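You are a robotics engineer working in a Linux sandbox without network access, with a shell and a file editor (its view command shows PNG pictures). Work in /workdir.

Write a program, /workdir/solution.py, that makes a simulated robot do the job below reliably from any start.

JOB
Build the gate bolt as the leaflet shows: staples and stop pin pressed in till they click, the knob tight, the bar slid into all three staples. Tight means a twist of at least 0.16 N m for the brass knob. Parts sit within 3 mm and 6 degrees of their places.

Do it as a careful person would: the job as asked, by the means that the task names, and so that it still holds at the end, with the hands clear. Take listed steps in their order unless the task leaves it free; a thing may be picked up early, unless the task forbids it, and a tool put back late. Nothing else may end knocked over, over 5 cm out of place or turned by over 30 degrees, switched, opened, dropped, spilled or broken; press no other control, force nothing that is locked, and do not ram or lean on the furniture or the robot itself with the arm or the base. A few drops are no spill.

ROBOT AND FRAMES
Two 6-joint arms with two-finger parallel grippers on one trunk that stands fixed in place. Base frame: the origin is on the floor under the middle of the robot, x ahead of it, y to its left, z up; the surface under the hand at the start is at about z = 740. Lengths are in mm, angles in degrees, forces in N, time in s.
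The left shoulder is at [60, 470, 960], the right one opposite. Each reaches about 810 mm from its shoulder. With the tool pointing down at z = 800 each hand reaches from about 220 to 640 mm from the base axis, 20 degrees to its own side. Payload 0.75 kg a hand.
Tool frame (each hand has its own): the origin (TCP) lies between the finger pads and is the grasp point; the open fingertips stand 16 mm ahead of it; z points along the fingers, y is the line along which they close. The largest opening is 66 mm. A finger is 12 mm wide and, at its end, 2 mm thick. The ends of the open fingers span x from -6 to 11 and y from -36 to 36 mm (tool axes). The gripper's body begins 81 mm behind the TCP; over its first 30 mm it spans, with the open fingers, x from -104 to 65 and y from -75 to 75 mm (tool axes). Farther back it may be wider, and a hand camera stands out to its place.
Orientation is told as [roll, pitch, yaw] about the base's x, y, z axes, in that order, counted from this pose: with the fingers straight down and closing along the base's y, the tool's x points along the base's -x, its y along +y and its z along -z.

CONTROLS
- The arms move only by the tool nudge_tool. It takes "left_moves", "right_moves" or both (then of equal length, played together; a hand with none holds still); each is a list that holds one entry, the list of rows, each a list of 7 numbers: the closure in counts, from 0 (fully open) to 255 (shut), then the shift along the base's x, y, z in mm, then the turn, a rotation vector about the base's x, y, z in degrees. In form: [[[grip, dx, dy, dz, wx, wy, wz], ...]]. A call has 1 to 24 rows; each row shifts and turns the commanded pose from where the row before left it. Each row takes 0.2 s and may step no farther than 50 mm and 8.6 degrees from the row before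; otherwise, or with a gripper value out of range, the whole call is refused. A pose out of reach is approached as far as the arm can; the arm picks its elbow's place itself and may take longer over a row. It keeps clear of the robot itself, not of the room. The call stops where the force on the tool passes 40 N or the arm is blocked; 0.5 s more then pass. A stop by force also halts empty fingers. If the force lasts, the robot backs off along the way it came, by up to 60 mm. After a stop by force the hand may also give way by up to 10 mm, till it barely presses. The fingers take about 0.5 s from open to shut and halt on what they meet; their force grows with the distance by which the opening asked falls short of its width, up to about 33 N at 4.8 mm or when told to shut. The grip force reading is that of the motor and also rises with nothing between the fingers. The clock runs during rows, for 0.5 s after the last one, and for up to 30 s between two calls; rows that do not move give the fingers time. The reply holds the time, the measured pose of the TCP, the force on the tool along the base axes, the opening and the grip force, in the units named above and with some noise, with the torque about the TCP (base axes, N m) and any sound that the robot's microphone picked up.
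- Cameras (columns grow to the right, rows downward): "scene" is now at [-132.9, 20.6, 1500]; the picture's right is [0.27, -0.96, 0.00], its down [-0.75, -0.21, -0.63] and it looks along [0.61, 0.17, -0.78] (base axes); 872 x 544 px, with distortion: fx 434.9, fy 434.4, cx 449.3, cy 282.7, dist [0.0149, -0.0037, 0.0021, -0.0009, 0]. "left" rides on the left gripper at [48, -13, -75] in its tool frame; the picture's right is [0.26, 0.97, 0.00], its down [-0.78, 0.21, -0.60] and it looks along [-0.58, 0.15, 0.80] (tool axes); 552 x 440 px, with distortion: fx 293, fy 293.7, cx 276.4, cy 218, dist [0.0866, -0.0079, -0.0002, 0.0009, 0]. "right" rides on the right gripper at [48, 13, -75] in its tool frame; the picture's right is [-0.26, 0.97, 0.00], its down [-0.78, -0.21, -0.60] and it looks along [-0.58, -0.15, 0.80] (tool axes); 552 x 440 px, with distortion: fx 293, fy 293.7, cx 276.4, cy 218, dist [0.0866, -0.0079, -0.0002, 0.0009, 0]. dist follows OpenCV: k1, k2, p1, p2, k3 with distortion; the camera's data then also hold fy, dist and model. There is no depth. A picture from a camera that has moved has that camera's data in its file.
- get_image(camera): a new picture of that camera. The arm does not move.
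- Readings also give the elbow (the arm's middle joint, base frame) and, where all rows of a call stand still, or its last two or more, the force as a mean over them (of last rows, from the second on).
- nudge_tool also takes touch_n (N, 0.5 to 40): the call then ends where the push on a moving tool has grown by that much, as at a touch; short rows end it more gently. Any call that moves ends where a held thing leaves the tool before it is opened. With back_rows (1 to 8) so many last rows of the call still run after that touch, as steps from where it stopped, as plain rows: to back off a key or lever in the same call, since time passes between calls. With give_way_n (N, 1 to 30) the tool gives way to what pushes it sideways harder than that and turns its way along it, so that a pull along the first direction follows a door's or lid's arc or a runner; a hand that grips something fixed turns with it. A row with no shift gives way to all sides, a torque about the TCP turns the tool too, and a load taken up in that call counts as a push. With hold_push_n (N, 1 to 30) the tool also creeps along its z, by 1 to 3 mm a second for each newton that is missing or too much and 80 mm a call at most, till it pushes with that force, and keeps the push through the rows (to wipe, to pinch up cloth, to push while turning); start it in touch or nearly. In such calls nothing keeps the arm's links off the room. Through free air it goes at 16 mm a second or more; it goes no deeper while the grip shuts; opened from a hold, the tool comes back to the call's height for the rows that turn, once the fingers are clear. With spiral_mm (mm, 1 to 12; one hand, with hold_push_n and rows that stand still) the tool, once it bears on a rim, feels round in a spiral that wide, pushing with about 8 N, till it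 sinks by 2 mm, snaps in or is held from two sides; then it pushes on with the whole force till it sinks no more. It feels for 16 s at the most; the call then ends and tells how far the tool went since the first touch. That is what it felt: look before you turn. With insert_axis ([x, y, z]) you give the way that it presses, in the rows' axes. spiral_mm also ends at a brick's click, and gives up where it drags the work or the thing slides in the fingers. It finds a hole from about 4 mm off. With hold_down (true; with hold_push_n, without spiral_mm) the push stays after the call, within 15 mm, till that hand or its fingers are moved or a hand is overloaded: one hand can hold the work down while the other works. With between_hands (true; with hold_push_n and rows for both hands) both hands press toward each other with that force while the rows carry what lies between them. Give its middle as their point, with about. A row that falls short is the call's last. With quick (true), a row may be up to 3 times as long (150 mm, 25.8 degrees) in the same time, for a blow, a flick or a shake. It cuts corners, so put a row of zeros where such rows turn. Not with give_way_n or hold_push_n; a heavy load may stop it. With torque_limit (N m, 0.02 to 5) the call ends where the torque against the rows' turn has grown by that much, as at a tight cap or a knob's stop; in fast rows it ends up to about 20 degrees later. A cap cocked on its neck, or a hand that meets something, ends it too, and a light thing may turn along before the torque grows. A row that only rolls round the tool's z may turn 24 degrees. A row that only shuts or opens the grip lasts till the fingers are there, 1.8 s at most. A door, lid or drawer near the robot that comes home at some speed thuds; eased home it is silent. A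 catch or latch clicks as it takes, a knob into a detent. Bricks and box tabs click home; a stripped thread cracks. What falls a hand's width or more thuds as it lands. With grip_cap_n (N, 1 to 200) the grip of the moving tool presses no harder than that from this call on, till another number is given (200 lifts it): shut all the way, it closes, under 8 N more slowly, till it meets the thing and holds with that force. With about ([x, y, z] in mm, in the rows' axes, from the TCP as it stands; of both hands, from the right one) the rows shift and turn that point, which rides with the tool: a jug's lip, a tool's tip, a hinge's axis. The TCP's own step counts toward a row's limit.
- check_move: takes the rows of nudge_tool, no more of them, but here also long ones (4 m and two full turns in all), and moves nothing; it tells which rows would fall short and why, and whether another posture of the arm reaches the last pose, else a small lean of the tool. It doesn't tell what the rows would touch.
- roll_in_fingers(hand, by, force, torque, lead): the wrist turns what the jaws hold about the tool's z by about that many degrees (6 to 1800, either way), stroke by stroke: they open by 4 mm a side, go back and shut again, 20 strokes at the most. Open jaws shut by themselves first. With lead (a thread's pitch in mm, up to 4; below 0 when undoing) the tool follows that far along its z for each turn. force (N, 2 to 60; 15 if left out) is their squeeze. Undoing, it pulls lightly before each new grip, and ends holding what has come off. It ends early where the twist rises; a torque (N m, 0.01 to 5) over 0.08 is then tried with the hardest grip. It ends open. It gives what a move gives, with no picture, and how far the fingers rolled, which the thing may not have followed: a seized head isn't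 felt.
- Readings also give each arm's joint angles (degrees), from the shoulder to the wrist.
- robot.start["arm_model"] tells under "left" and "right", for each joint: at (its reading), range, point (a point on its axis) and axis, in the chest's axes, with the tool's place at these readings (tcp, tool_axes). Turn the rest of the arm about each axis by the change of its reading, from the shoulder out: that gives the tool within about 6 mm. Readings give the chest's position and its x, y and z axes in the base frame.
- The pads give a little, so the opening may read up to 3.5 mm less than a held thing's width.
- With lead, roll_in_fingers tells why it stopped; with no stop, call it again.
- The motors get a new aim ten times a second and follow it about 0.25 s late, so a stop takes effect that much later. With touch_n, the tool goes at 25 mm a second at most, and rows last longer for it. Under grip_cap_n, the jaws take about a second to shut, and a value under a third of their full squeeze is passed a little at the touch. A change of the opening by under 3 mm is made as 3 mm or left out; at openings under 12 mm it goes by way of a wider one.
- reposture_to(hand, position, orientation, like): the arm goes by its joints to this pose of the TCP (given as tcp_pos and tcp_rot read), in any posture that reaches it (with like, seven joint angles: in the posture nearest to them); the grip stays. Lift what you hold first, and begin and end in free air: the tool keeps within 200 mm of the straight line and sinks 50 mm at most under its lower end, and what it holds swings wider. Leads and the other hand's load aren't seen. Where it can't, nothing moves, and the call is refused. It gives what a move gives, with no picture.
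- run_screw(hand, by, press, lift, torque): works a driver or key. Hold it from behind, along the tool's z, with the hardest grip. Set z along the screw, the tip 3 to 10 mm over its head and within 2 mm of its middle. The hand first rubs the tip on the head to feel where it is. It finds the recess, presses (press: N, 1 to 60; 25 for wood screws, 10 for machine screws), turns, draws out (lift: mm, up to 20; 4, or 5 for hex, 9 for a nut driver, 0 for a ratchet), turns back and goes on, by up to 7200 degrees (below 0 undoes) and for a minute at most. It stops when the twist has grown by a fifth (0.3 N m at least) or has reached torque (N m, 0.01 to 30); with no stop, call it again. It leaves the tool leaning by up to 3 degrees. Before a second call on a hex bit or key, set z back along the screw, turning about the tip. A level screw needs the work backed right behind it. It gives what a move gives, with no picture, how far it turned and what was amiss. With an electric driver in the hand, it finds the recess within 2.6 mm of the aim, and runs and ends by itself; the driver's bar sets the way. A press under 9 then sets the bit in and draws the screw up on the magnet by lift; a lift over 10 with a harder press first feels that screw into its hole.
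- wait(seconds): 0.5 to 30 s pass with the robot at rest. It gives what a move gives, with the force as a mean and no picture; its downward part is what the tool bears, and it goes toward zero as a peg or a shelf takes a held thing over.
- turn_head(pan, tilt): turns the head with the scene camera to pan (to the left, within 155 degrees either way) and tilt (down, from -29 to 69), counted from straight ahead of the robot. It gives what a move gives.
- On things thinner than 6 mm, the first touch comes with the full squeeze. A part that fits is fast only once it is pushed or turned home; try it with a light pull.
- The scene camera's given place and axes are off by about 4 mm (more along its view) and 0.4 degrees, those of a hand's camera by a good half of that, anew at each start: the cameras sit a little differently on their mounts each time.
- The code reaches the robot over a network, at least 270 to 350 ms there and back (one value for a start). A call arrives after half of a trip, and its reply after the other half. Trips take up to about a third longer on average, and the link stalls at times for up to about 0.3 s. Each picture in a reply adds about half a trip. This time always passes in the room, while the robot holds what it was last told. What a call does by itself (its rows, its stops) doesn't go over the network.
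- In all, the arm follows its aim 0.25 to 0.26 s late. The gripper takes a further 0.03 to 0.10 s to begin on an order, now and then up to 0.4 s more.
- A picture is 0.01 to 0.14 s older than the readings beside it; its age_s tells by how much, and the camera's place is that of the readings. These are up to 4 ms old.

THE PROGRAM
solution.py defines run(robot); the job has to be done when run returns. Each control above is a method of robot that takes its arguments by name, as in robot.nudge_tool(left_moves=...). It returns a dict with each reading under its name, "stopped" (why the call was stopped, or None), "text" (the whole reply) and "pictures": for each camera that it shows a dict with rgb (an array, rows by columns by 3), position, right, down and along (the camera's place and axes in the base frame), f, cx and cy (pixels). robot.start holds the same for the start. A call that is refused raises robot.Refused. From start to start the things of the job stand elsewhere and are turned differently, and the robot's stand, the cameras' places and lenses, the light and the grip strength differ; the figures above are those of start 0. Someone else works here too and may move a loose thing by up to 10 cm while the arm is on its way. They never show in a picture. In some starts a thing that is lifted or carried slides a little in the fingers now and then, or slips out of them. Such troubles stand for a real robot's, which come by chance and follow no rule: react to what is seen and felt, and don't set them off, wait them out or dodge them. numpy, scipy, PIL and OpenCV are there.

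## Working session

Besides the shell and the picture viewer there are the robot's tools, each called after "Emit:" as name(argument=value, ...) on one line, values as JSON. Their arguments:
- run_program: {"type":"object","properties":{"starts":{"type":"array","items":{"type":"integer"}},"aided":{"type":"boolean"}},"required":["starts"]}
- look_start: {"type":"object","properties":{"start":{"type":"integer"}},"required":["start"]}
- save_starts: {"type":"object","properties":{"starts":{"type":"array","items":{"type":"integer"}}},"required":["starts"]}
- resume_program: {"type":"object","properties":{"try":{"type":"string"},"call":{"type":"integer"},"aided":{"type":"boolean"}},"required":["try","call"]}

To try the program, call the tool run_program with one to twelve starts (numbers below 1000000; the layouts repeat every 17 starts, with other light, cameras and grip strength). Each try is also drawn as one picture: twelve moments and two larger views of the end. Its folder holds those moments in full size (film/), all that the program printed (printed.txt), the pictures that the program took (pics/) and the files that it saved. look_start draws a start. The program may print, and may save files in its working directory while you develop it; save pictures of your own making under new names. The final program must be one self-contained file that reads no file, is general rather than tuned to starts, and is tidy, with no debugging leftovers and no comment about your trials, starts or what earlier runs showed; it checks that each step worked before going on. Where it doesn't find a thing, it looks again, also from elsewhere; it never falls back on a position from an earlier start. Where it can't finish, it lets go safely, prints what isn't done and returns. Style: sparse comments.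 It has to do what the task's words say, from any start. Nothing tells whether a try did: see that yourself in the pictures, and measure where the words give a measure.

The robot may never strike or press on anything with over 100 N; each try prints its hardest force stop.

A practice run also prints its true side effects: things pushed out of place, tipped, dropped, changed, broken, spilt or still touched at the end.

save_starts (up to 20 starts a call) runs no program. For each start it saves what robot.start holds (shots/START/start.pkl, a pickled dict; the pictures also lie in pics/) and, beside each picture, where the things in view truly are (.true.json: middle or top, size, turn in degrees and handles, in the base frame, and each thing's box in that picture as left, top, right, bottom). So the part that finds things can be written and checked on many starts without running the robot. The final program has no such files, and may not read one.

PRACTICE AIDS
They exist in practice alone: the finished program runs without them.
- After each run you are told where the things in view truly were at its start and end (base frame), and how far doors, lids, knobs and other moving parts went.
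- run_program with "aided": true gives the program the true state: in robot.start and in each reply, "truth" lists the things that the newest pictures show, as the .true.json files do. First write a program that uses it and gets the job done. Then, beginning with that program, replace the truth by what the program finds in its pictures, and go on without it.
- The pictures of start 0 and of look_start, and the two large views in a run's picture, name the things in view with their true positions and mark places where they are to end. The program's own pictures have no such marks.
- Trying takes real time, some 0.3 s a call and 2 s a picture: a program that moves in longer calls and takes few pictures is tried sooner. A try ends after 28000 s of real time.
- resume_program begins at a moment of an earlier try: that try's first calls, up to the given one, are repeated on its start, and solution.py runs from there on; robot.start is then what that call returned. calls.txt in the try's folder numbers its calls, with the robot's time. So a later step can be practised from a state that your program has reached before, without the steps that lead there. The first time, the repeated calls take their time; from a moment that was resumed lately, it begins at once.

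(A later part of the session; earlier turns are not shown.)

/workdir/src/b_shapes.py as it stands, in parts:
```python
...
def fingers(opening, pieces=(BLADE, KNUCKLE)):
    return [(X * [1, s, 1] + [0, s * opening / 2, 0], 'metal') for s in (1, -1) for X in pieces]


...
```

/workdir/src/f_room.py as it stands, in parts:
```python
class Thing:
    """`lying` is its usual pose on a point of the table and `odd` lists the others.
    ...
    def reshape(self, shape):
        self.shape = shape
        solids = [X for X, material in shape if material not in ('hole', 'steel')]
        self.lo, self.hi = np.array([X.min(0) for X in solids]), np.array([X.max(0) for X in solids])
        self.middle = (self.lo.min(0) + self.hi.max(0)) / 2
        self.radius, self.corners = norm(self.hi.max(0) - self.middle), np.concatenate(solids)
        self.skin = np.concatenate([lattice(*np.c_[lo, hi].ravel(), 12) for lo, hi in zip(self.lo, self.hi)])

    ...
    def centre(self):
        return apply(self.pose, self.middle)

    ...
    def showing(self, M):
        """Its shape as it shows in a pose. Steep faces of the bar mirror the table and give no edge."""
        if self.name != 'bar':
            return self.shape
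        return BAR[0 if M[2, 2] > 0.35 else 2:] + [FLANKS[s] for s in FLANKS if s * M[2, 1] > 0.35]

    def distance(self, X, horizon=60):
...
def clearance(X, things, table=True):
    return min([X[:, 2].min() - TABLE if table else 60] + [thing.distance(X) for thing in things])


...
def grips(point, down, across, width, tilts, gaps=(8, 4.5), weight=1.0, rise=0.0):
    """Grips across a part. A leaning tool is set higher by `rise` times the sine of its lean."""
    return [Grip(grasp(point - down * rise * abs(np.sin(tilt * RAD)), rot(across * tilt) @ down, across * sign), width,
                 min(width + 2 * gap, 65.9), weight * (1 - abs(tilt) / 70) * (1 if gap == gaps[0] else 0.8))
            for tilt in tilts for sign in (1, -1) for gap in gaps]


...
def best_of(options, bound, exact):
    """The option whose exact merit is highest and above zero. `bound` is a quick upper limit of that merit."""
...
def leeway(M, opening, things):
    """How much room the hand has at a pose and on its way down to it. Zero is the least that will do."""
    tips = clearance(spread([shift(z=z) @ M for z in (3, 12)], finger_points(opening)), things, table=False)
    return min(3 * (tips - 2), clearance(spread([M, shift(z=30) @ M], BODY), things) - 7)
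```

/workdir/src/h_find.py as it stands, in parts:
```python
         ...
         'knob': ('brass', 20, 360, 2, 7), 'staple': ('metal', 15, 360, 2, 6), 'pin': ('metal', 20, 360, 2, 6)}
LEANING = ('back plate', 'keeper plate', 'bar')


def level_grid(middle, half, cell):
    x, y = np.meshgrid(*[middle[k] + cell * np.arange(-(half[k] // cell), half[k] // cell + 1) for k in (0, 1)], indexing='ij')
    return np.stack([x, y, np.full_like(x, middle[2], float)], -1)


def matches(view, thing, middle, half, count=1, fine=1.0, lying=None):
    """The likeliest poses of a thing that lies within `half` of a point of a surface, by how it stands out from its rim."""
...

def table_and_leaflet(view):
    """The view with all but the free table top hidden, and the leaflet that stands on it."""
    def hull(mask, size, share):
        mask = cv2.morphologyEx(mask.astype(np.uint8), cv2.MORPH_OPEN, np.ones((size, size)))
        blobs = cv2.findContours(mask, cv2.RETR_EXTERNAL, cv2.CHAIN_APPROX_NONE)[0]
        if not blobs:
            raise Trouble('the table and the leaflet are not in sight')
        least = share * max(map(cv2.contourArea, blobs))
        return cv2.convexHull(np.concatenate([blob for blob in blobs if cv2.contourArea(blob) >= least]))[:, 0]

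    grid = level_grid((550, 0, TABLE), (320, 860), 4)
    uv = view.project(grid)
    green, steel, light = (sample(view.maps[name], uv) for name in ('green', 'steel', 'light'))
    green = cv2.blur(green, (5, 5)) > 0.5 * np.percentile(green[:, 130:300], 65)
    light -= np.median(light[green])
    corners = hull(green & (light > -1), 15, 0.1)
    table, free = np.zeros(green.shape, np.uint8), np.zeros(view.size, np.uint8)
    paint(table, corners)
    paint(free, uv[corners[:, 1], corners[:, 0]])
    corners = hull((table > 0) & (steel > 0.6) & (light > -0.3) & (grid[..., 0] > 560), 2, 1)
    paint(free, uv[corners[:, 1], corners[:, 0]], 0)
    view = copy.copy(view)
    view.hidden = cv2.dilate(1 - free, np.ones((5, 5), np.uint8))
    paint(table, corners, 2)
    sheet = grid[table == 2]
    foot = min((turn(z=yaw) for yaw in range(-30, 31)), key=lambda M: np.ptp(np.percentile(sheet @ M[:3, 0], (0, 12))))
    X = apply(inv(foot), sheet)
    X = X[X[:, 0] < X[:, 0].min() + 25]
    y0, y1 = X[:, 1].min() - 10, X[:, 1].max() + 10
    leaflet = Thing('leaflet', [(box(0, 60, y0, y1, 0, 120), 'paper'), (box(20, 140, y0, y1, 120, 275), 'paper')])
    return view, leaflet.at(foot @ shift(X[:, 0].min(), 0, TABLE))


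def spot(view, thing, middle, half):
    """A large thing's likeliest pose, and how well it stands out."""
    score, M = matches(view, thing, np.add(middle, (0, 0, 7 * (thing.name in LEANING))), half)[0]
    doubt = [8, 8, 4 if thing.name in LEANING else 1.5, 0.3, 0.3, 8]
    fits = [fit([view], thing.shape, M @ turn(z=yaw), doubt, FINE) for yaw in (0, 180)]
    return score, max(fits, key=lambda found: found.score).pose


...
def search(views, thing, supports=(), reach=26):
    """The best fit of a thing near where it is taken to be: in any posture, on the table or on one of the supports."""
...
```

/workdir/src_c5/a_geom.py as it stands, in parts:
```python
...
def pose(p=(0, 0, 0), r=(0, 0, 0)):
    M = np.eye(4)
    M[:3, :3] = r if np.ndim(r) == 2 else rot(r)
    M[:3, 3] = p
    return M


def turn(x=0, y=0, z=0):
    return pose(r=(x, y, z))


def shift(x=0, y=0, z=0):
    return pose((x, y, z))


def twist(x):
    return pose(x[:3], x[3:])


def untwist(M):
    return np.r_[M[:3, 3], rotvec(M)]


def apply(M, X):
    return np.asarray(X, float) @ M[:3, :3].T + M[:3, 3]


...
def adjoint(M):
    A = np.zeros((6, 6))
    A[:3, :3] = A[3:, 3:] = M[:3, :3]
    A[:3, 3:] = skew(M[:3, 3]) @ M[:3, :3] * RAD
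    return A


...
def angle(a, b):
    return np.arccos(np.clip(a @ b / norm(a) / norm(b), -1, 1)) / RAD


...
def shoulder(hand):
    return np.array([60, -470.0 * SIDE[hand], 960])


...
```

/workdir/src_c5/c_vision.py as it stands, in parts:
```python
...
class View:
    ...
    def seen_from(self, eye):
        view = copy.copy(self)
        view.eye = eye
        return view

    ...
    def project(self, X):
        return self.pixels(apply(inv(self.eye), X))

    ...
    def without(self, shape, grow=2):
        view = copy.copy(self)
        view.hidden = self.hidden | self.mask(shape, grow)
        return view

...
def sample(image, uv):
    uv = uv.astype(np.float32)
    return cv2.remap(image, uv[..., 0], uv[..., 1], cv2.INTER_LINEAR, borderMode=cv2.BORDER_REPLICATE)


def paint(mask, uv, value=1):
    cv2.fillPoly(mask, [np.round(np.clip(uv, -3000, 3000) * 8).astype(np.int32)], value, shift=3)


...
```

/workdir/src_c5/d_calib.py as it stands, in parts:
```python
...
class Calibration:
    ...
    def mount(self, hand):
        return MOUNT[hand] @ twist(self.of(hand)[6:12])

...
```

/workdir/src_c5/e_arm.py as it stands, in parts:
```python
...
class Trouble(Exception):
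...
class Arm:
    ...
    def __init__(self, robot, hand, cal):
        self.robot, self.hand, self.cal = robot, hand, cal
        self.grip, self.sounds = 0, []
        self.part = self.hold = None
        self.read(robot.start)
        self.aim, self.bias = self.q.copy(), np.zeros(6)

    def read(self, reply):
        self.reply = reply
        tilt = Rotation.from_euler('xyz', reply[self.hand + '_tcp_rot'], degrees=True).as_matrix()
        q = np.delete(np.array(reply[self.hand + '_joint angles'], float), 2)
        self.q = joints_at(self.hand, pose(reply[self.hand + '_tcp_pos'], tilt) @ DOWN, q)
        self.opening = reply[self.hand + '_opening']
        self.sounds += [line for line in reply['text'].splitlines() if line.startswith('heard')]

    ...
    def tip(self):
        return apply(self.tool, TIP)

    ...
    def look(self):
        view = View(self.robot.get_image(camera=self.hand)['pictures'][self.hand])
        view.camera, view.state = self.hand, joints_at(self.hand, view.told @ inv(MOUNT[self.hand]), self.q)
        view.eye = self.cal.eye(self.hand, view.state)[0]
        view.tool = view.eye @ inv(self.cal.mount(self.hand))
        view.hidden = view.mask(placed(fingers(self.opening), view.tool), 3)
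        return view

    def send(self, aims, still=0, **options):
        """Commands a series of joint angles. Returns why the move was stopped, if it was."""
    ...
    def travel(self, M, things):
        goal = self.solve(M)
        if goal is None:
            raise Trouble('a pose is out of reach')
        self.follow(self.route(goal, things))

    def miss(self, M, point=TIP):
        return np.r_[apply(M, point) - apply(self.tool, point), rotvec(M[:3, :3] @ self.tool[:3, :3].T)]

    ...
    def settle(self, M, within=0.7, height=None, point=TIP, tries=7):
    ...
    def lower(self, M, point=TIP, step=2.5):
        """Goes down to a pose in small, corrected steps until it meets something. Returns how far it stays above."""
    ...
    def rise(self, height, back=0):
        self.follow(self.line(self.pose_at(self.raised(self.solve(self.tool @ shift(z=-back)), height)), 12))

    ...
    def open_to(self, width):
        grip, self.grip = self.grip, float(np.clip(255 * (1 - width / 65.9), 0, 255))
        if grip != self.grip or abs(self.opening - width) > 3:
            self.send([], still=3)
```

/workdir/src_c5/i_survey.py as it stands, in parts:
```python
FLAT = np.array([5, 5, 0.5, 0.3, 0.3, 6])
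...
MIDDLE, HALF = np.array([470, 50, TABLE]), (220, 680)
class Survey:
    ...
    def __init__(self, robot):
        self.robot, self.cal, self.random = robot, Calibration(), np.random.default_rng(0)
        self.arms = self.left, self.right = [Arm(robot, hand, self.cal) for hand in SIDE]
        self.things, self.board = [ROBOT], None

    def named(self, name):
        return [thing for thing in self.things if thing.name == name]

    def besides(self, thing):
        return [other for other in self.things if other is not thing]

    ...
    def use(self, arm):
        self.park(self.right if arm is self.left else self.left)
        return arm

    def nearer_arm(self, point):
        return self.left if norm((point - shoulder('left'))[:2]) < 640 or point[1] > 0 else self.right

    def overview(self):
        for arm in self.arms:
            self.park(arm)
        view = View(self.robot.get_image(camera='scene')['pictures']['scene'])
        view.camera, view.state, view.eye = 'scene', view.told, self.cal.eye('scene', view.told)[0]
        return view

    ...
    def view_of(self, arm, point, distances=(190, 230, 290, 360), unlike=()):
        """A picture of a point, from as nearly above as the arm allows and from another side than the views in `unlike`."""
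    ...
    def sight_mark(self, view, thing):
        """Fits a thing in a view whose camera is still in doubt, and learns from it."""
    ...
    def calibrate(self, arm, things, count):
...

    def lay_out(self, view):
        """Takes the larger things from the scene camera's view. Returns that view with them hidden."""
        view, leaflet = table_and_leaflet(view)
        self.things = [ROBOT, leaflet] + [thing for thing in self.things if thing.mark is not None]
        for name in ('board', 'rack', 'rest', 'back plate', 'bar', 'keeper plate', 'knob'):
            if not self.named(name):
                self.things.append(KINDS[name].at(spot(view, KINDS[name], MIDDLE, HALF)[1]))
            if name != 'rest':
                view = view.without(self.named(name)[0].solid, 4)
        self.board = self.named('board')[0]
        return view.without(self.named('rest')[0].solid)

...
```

```bash
cd /workdir; python3 - <<'E'
def sub(f,a,b,n=1):
    s=open(f).read();assert a in s,(f,a);open(f,'w').write(s.replace(a,b,n))
# table outline
s=open('src/h_find.py').read()
a=s.index("def table_and_leaflet");b=s.index("def spot")
s=s[:a]+'''def table_and_leaflet(view):
    """The outline of the table top, and the leaflet that stands on it."""
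    def hull(mask, size, share):
        mask = cv2.morphologyEx(mask.astype(np.uint8), cv2.MORPH_OPEN, np.ones((size, size)))
        blobs = cv2.findContours(mask, cv2.RETR_EXTERNAL, cv2.CHAIN_APPROX_NONE)[0]
        if not blobs:
            raise Trouble('the table and the leaflet are not in sight')
        least = share * max(map(cv2.contourArea, blobs))
        corners = cv2.convexHull(np.concatenate([blob for blob in blobs if cv2.contourArea(blob) >= least]))[:, 0]
        inside = np.zeros(mask.shape, np.uint8)
        paint(inside, corners)
        return inside > 0, grid[corners[:, 1], corners[:, 0]]

    grid = level_grid((550, 0, TABLE), (320, 860), 4)
    green, steel, light = (sample(view.maps[name], view.project(grid)) for name in ('green', 'steel', 'light'))
    green = cv2.blur(green, (5, 5)) > 0.5 * np.percentile(green[:, 130:300], 65)
    light -= np.median(light[green])
    top, outline = hull(green & (light > -1), 15, 0.1)
    sheet = grid[hull(top & (steel > 0.6) & (light > -0.3) & (grid[..., 0] > 560), 2, 1)[0]]
    foot = min((turn(z=yaw) for yaw in range(-30, 31)), key=lambda M: np.ptp(np.percentile(sheet @ M[:3, 0], (0, 12))))
    X = apply(inv(foot), sheet)
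    X = X[X[:, 0] < X[:, 0].min() + 25]
    y0, y1 = X[:, 1].min() - 10, X[:, 1].max() + 10
    leaflet = Thing('leaflet', [(box(0, 60, y0, y1, 0, 120), 'paper'), (box(20, 140, y0, y1, 120, 275), 'paper')])
    return outline, leaflet.at(foot @ shift(X[:, 0].min(), 0, TABLE))


'''+s[b:]
open('src/h_find.py','w').write(s)

s=open('src/i_survey.py').read()
s=s.replace("""        self.things, self.board = [ROBOT], None
""","""        self.builder = self.left
        self.things, self.lost, self.board, self.table = [ROBOT], [], None, None
""")
s=s.replace("""        return self.left if norm((point - shoulder('left'))[:2]) < 640 or point[1] > 0 else self.right
""","""        if norm((point - shoulder(self.builder.hand))[:2]) < 640:
            return self.builder
        return self.left if point[1] > 0 else self.right
""")
s=s[:s.index("    def lay_out")]+'''    def bare(self, view, things, wood=True):
        """The view with the things, or just their darker pieces, and all beyond the table hidden."""
        view = view.without([piece for thing in things if thing is not ROBOT for piece in thing.solid if wood or piece[1] != 'wood'], 4)
        view.hidden |= 1 - cv2.erode(view.mask([(self.table, 'green')]), np.ones((5, 5), np.uint8))
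        return view

    def lay_out(self, view):
        """Takes the places of the larger things from the scene camera's view."""
        self.table, leaflet = table_and_leaflet(view)
        self.things = [ROBOT, leaflet] + [thing for thing in self.things if thing.mark is not None]
        for name in ('board', 'rack', 'rest', 'back plate', 'bar', 'keeper plate', 'knob'):
            if not self.named(name):
                known = [thing for thing in self.things if thing.name != 'rest']
                self.things.append(KINDS[name].at(spot(self.bare(view, known), KINDS[name], MIDDLE, HALF)[1]))
        self.board = self.named('board')[0]

    def survey(self):
        self.robot.turn_head(pan=5, tilt=55)
        self.cal.__init__()
        self.things, self.lost = [ROBOT], []
        self.lay_out(self.overview())
        rack = self.named('rack')[0]
        self.calibrate(self.left, [self.board], 6)
        self.calibrate(self.right, [rack, self.board], 7)
        view = self.overview()
        for thing in (self.board, rack):
            self.sight_mark(view, thing)
        self.lay_out(view.seen_from(self.cal.eye('scene', view.told)[0]))
        self.lost = [KINDS[name].at(rack.pose @ KINDS[name].lying) for name in ('staple', 'staple', 'staple', 'pin')]

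    def examine(self, guess, others):
        """What lies at the place of a guess, as two views of a hand camera show it."""
        arm, views = self.nearer_arm(guess.centre), []
        supports = [thing for thing in others if thing.name in WOOD and thing.distance(apply(guess.pose, guess.skin)) < 15]
        near = [thing for thing in others if thing.distance(guess.centre[None], 200) < 200]
        for _ in range(2):
            views.append(self.view_of(arm, guess.centre, unlike=views))
        for thing in supports:
            found = fit([view.without(guess.solid) for view in views], thing.shape, thing.pose, FLAT / (1 if thing.mark is None else 2))
            if found.score > 0.5:
                thing.pose = found.pose
        views = [view.without([piece for thing in near if thing.name not in WOOD for piece in thing.solid]) for view in views]
        for name in ('staple', 'pin') if guess.name in ('staple', 'pin') else (guess.name,):
            kind = KINDS[name]
            start = guess.pose if name == guess.name else pose((*guess.centre[:2], TABLE)) @ kind.lying
            found = search(views, kind.at(start), supports)
            if found.score > SURE[name] and found.count > 60:
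                return kind.at(found.pose)

    def lookouts(self, point):
        """Views in which to look for something last known at a point, each with the area it covers and whether to leave out the wood."""
        wide = lambda p: (self.view_of(self.nearer_arm(p), p, (300, 350, 420)), p, (170, 170))
        views = [wide(np.r_[point[:2], TABLE])]
        yield *views[0], True
        views.append((self.overview(), MIDDLE, HALF))
        yield *views[1], True
        for view in views:
            yield *view, False
        for p in sorted(level_grid(MIDDLE - 20 * EX, (150, 600), 150).reshape(-1, 3), key=lambda p: norm(p - point)):
            yield *wide(p), True

    def seek(self):
        """Looks for the lost parts until all are found."""
        tried, lookouts = [], self.lookouts(self.lost[-1].centre) if self.lost else ()
        for view, middle, half, wood in lookouts:
            clues = [(score, KINDS[name].at(M)) for name in sorted({part.name for part in self.lost})
                     for score, M in matches(self.bare(view, self.things, wood), KINDS[name], middle, half, 5) if score > 0.33]
            for _, guess in sorted(clues, key=lambda clue: -clue[0]):
                if any(norm(guess.centre - point) < reach for point, reach in tried):
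                    continue
                seen = self.examine(guess, self.things)
                tried.append((seen.centre, seen.radius + 10) if seen else (guess.centre, 14))
                part = next((part for part in self.lost if seen and part.name == seen.name), None)
                if part and all(norm(seen.centre - other.centre) > 12 for other in self.named(part.name)):
                    part.pose = seen.pose
                    self.lost.remove(part)
                    self.things.append(part)
                if not self.lost:
                    return
        if self.lost:
            raise Trouble(f'the {self.lost[0].name} is nowhere to be seen')

    def locate(self, part):
        seen = self.examine(part, self.besides(part))
        if seen and seen.name == part.name:
            part.pose = seen.pose
        else:
            self.things.remove(part)
            self.lost.append(part)
            self.seek()

    def confirm(self, view, part):
        found = fit([view], part.showing(part.pose), part.pose, FLAT)
        if found.score < SURE[part.name] - 0.08:
            raise Trouble(f'the {part.name} has moved')
        part.pose = found.pose

    def see_board(self, view):
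        found = fit([view], self.board.shape, self.board.pose, [2, 2, 0.6, 0.15, 0.15, 0.6])
        if found.score < 0.4:
            raise Trouble('the board has moved')
        self.board.pose = found.pose

    def find_board(self, arm, views=0):
        self.board.mark = None
        self.calibrate(arm, [self.board], views)

    def review(self):
        """Checks with the scene camera that the wooden things are still where they were."""
        view = self.overview()
        for thing in [thing for thing in self.things if thing.name in WOOD]:
            known = [other for other in self.besides(thing) if other.name != 'rest']
            M = spot(self.bare(view, known), thing, (*thing.centre[:2], TABLE), (130, 130))[1]
            M = min((M, M @ turn(z=180)), key=lambda M: gap(M, thing.pose)[1])
            if gap(M, thing.pose)[0] > 10 or gap(M, thing.pose)[1] > 4:
                thing.pose = M
                if thing is self.board:
                    self.find_board(self.builder, 2)
'''
open('src/i_survey.py','w').write(s)
sub('src/h_find.py',"""LEANING = ('back plate', 'keeper plate', 'bar')
""","""WOOD, LEANING = ('board', 'rack', 'rest'), ('back plate', 'keeper plate', 'bar')
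SURE = {'back plate': 0.58, 'keeper plate': 0.58, 'bar': 0.6, 'knob': 0.5, 'staple': 0.36, 'pin': 0.35}
""")
E
cat > src/j_job.py <<'E'


def plain_grips(part):
    """Grips from above on a part as it happens to lie, and how to set it down so that it falls onto its usual side."""
    X, found = apply(part.pose, part.corners), []
    for axis in part.pose[:3, :3].T:
        across = np.r_[axis[:2], 0] / (norm(axis[:2]) + 1e-9)
        width = np.ptp(X @ across)
        if norm(axis[:2]) > 0.6 and width < 50:
            point = np.r_[part.centre[:2], max(part.centre[2] - 2, X[:, 2].max() - 11)]
            found += [grip._replace(pose=inv(part.pose) @ grip.pose)
                      for grip in grips(point, -EZ, across, width, LEANS[:5], (6, 3.5), 0.5 - width / 200, 3)]
    up = part.lying[:3, :3] @ part.pose[2, :3]
    tilt, axis = angle(up, EZ), np.cross(up, EZ)
    landing = pose(r=axis / (norm(axis) + 1e-9) * min(tilt, max(tilt - 42, 15))) @ part.lying
    return found, shift(z=1 - apply(landing, part.corners)[:, 2].min()) @ landing


class Handling(Survey):
    """One arm builds. The other only brings things within its reach."""

    def see_hold(self, arm, view):
        """Measures how the part sits in the fingers. They keep it centred, but it can slide and swing between them."""
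        M, tips = view.tool @ arm.hold, view.tool @ pose(TIP)
        A = adjoint(pose(tips[:3, 3] - M[:3, 3], tips[:3, :3]))
        found = fit([view], arm.part.shape, M, A @ np.diag([1.5, 0.4, 1.5, 1, 3, 1]) ** 2 @ A.T)
        if found.score < 0.3:
            raise Trouble(f'the {arm.part.name} has slid in the fingers')
        arm.hold = inv(view.tool) @ found.pose

    def reach_down(self, arm, G):
        arm.settle(shift(z=10) @ G, 1.5, 3)
        arm.settle(G, 1.0, 0.7, tries=4)
        if norm(arm.miss(G)[:3]) > 3.5:
            raise Trouble('the fingers did not get down to their place')

    def pick(self, arm, part, grip):
        self.use(arm).open_to(grip.opening)
        arm.travel(shift(z=38) @ part.pose @ grip.pose, self.things)
        self.confirm(arm.look(), part)
        G = part.pose @ grip.pose
        self.reach_down(arm, G)
        off = untwist(pose(-TIP) @ inv(arm.tool) @ G @ pose(TIP)) * [1, 0, 1, 0, 1, 0]
        arm.open_to(0)
        if not max(grip.width - (4.5 if grip in part.mount else 11), 1) < arm.opening < grip.width + 2:
            raise Trouble(f'the grip on the {part.name} failed')
        arm.part, arm.hold, arm.taken = part, pose(TIP) @ twist(off) @ pose(-TIP) @ inv(grip.pose), grip
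        self.things.remove(part)
        arm.rise(35)

    def release(self, arm):
        part, arm.part = arm.part, None
        part.pose = arm.tool @ arm.hold
        self.things.append(part)
        arm.open_to(arm.opening + 9)

    def put_down(self, arm, place, landing):
        part, G = arm.part, place @ landing @ inv(arm.hold)
        arm.travel(shift(z=25) @ G, self.things)
        arm.settle(shift(z=5) @ G, 2)
        arm.lower(G)
        self.release(arm)
        part.pose = place @ part.lying
        arm.rise(35)

    def seatings(self, part, seats):
        """The pairs of grip and seat with which the builder can put a part in, each with its merit."""
        arm, others, found = self.builder, self.besides(part), []
        for grip, seat in itertools.product(part.mount, seats):
            G = shift(z=4) @ self.board.pose @ seat @ grip.pose
            ease = min(arm.ease(G, shift(z=30) @ G), 18)
            if ease > 0:
                found.append((min(ease, leeway(G, grip.width + 8, others)), grip, seat))
        return [option for option in found if option[0] > 0]

    def plan_mount(self, part, seatings):
        """The seating whose grip also takes the part from where it lies."""
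        return best_of(seatings, lambda o: o[1].weight * min(o[0], self.builder.ease(part.pose @ o[1].pose) - 2),
                       lambda o: o[1].weight * leeway(part.pose @ o[1].pose, o[1].opening, self.besides(part)))

    def takes(self, part):
        """The ways to take a part with either arm: their merit, the arm, the grip and the pose in which to set it down."""
        plain, landing = plain_grips(part)
        options = [(grip, part.lying) for grip in part.carry] + [(grip, landing) for grip in plain]
        found = []
        for arm, (grip, landing) in itertools.product(self.arms, options):
            ease = min(arm.ease(part.pose @ grip.pose), 16)
            if ease > 0:
                found.append((min(ease, leeway(part.pose @ grip.pose, grip.opening, self.besides(part))), arm, grip, landing))
        return sorted((take for take in found if take[0] > 0), key=lambda take: -take[0] * take[2].weight)[:16]

    def plan_move(self, part, takes, ready, keep_free=(), anywhere=False):
        """One of the takes and a free place on the table where the builder can use one of the `ready` grips."""
        others = self.besides(part)
        places = [pose((x, y, TABLE), (0, 0, yaw)) for x in range(295, 600, 28) for y in range(-560, 561, 28) for yaw in range(0, 360, 30)]
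        places = [(M, min(max(self.builder.ease(M @ part.lying @ grip.pose) for grip in ready) - 4, 16)) for M in places]
        places = [(M, max(ease, 1.5)) for M, ease in places if ease > 1.5 or anywhere]

        @functools.cache
        def room(k):
            M, ease = places[k][0] @ part.lying, places[k][1]
            X = apply(M, part.skin)
            free = min(clearance(X, [*others, *keep_free], table=False) - 14, X[:, 0].min() - 272)
            if free <= 0 or ease == 1.5:
                return free
            return min(free, max(leeway(M @ grip.pose, grip.opening, others) for grip in ready if self.builder.ease(M @ grip.pose) > 4))

        def weight(grip, k):
            return grip.weight / (1 + gap(places[k][0], part.pose)[0] / 2000)

        def bound(option):
            (merit, arm, grip, landing), k = option
            return weight(grip, k) * min(merit, places[k][1], arm.ease(places[k][0] @ landing @ grip.pose))

        def exact(option):
            (_, _, grip, landing), k = option
            return room(k) if room(k) <= 0 else weight(grip, k) * min(room(k), leeway(places[k][0] @ landing @ grip.pose, grip.width + 9, others))

        choice = best_of(itertools.product(takes, range(len(places))), bound, exact)
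        return choice and (*choice[0][1:], places[choice[1]][0])

    def move(self, part, ready, keep_free=()):
        takes = self.takes(part)
        plan = self.plan_move(part, takes, ready, keep_free) or self.plan_move(part, takes, ready, keep_free, anywhere=True)
        if not plan:
            raise Trouble(f'there is no way to move the {part.name}')
        arm, grip, landing, place = plan
        self.pick(arm, part, grip)
        self.put_down(arm, place, landing)

    def fetch(self, part, seats):
        """Takes a part in the builder's hand, if need be after laying it elsewhere. Returns the seat that suits the grip."""
        seatings = sorted(self.seatings(part, seats), key=lambda option: -option[0] * option[1].weight)
        if not seatings:
            raise Trouble(f'the place of the {part.name} is out of reach')
        for _ in range(4):
            self.locate(part)
            plan = self.plan_mount(part, seatings)
            if plan:
                self.pick(self.builder, part, plan[1])
                return plan[2]
            self.move(part, list({id(grip): grip for _, grip, _ in seatings}.values())[:3])
        raise Trouble(f'there is no good grip on the {part.name}')

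    def let_go(self, arm):
        """Leaves a hand empty and clear of the things: what it still holds is laid on the table."""
        arm.send([], still=3)
        part = arm.part
        if part and arm.opening > max(arm.taken.width - 11, 1):
            arm.rise(30)
            part.pose = arm.tool @ arm.hold
            plan = self.plan_move(part, [(16, arm, arm.taken, arm.landing)], part.mount[:1], anywhere=True)
            if not plan:
                raise Trouble(f'there is no room to lay the {part.name} down')
            self.put_down(arm, plan[3], plan[2])
        elif part:
            part.pose, arm.part = pose((*(arm.tool @ arm.hold)[:2, 3], TABLE)) @ part.lying, None
            self.lost.append(part)
        if arm.tip[2] < TABLE + 85:
            if arm.opening > 1:
                arm.open_to(arm.opening + 9)
            arm.rise(45)
E
python3 - <<'E'
def sub(f,a,b,n=1):
    s=open(f).read();assert a in s,(f,a);open(f,'w').write(s.replace(a,b,n))
f='/workdir/src/j_job.py'
sub(f,"def pick(self, arm, part, grip):","def pick(self, arm, part, grip, landing):")
sub(f,"""        if not max(grip.width - (4.5 if grip in part.mount else 11), 1) < arm.opening < grip.width + 2:
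            raise Trouble(f'the grip on the {part.name} failed')
        arm.part, arm.hold, arm.taken = part, pose(TIP) @ twist(off) @ pose(-TIP) @ inv(grip.pose), grip
""","""        if not max(grip.width - (4.5 if landing is part.lying else 11), 1) < arm.opening < grip.width + 2:
            raise Trouble(f'the grip on the {part.name} failed')
        arm.part, arm.hold = part, pose(TIP) @ twist(off) @ pose(-TIP) @ inv(grip.pose)
        arm.taken = grip, landing
""")
sub(f,"""    def put_down(self, arm, place, landing):
        part, G = arm.part, place @ landing @ inv(arm.hold)""","""    def put_down(self, arm, place):
        part, G = arm.part, place @ arm.taken[1] @ inv(arm.hold)""")
sub(f,"""        self.pick(arm, part, grip)
        self.put_down(arm, place, landing)""","""        self.pick(arm, part, grip, landing)
        self.put_down(arm, place)""")
sub(f,"self.pick(self.builder, part, plan[1])","self.pick(self.builder, part, plan[1], part.lying)")
sub(f,"arm.taken.width - 11","arm.taken[0].width - 11")
sub(f,"[(16, arm, arm.taken, arm.landing)]","[(16, arm, *arm.taken)]")
sub(f,"self.put_down(arm, plan[3], plan[2])","self.put_down(arm, plan[3])")
sub('/workdir/src/e_arm.py',"self.part = self.hold = None","self.part = self.hold = self.taken = None")
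E
```

```text
(no output)
```

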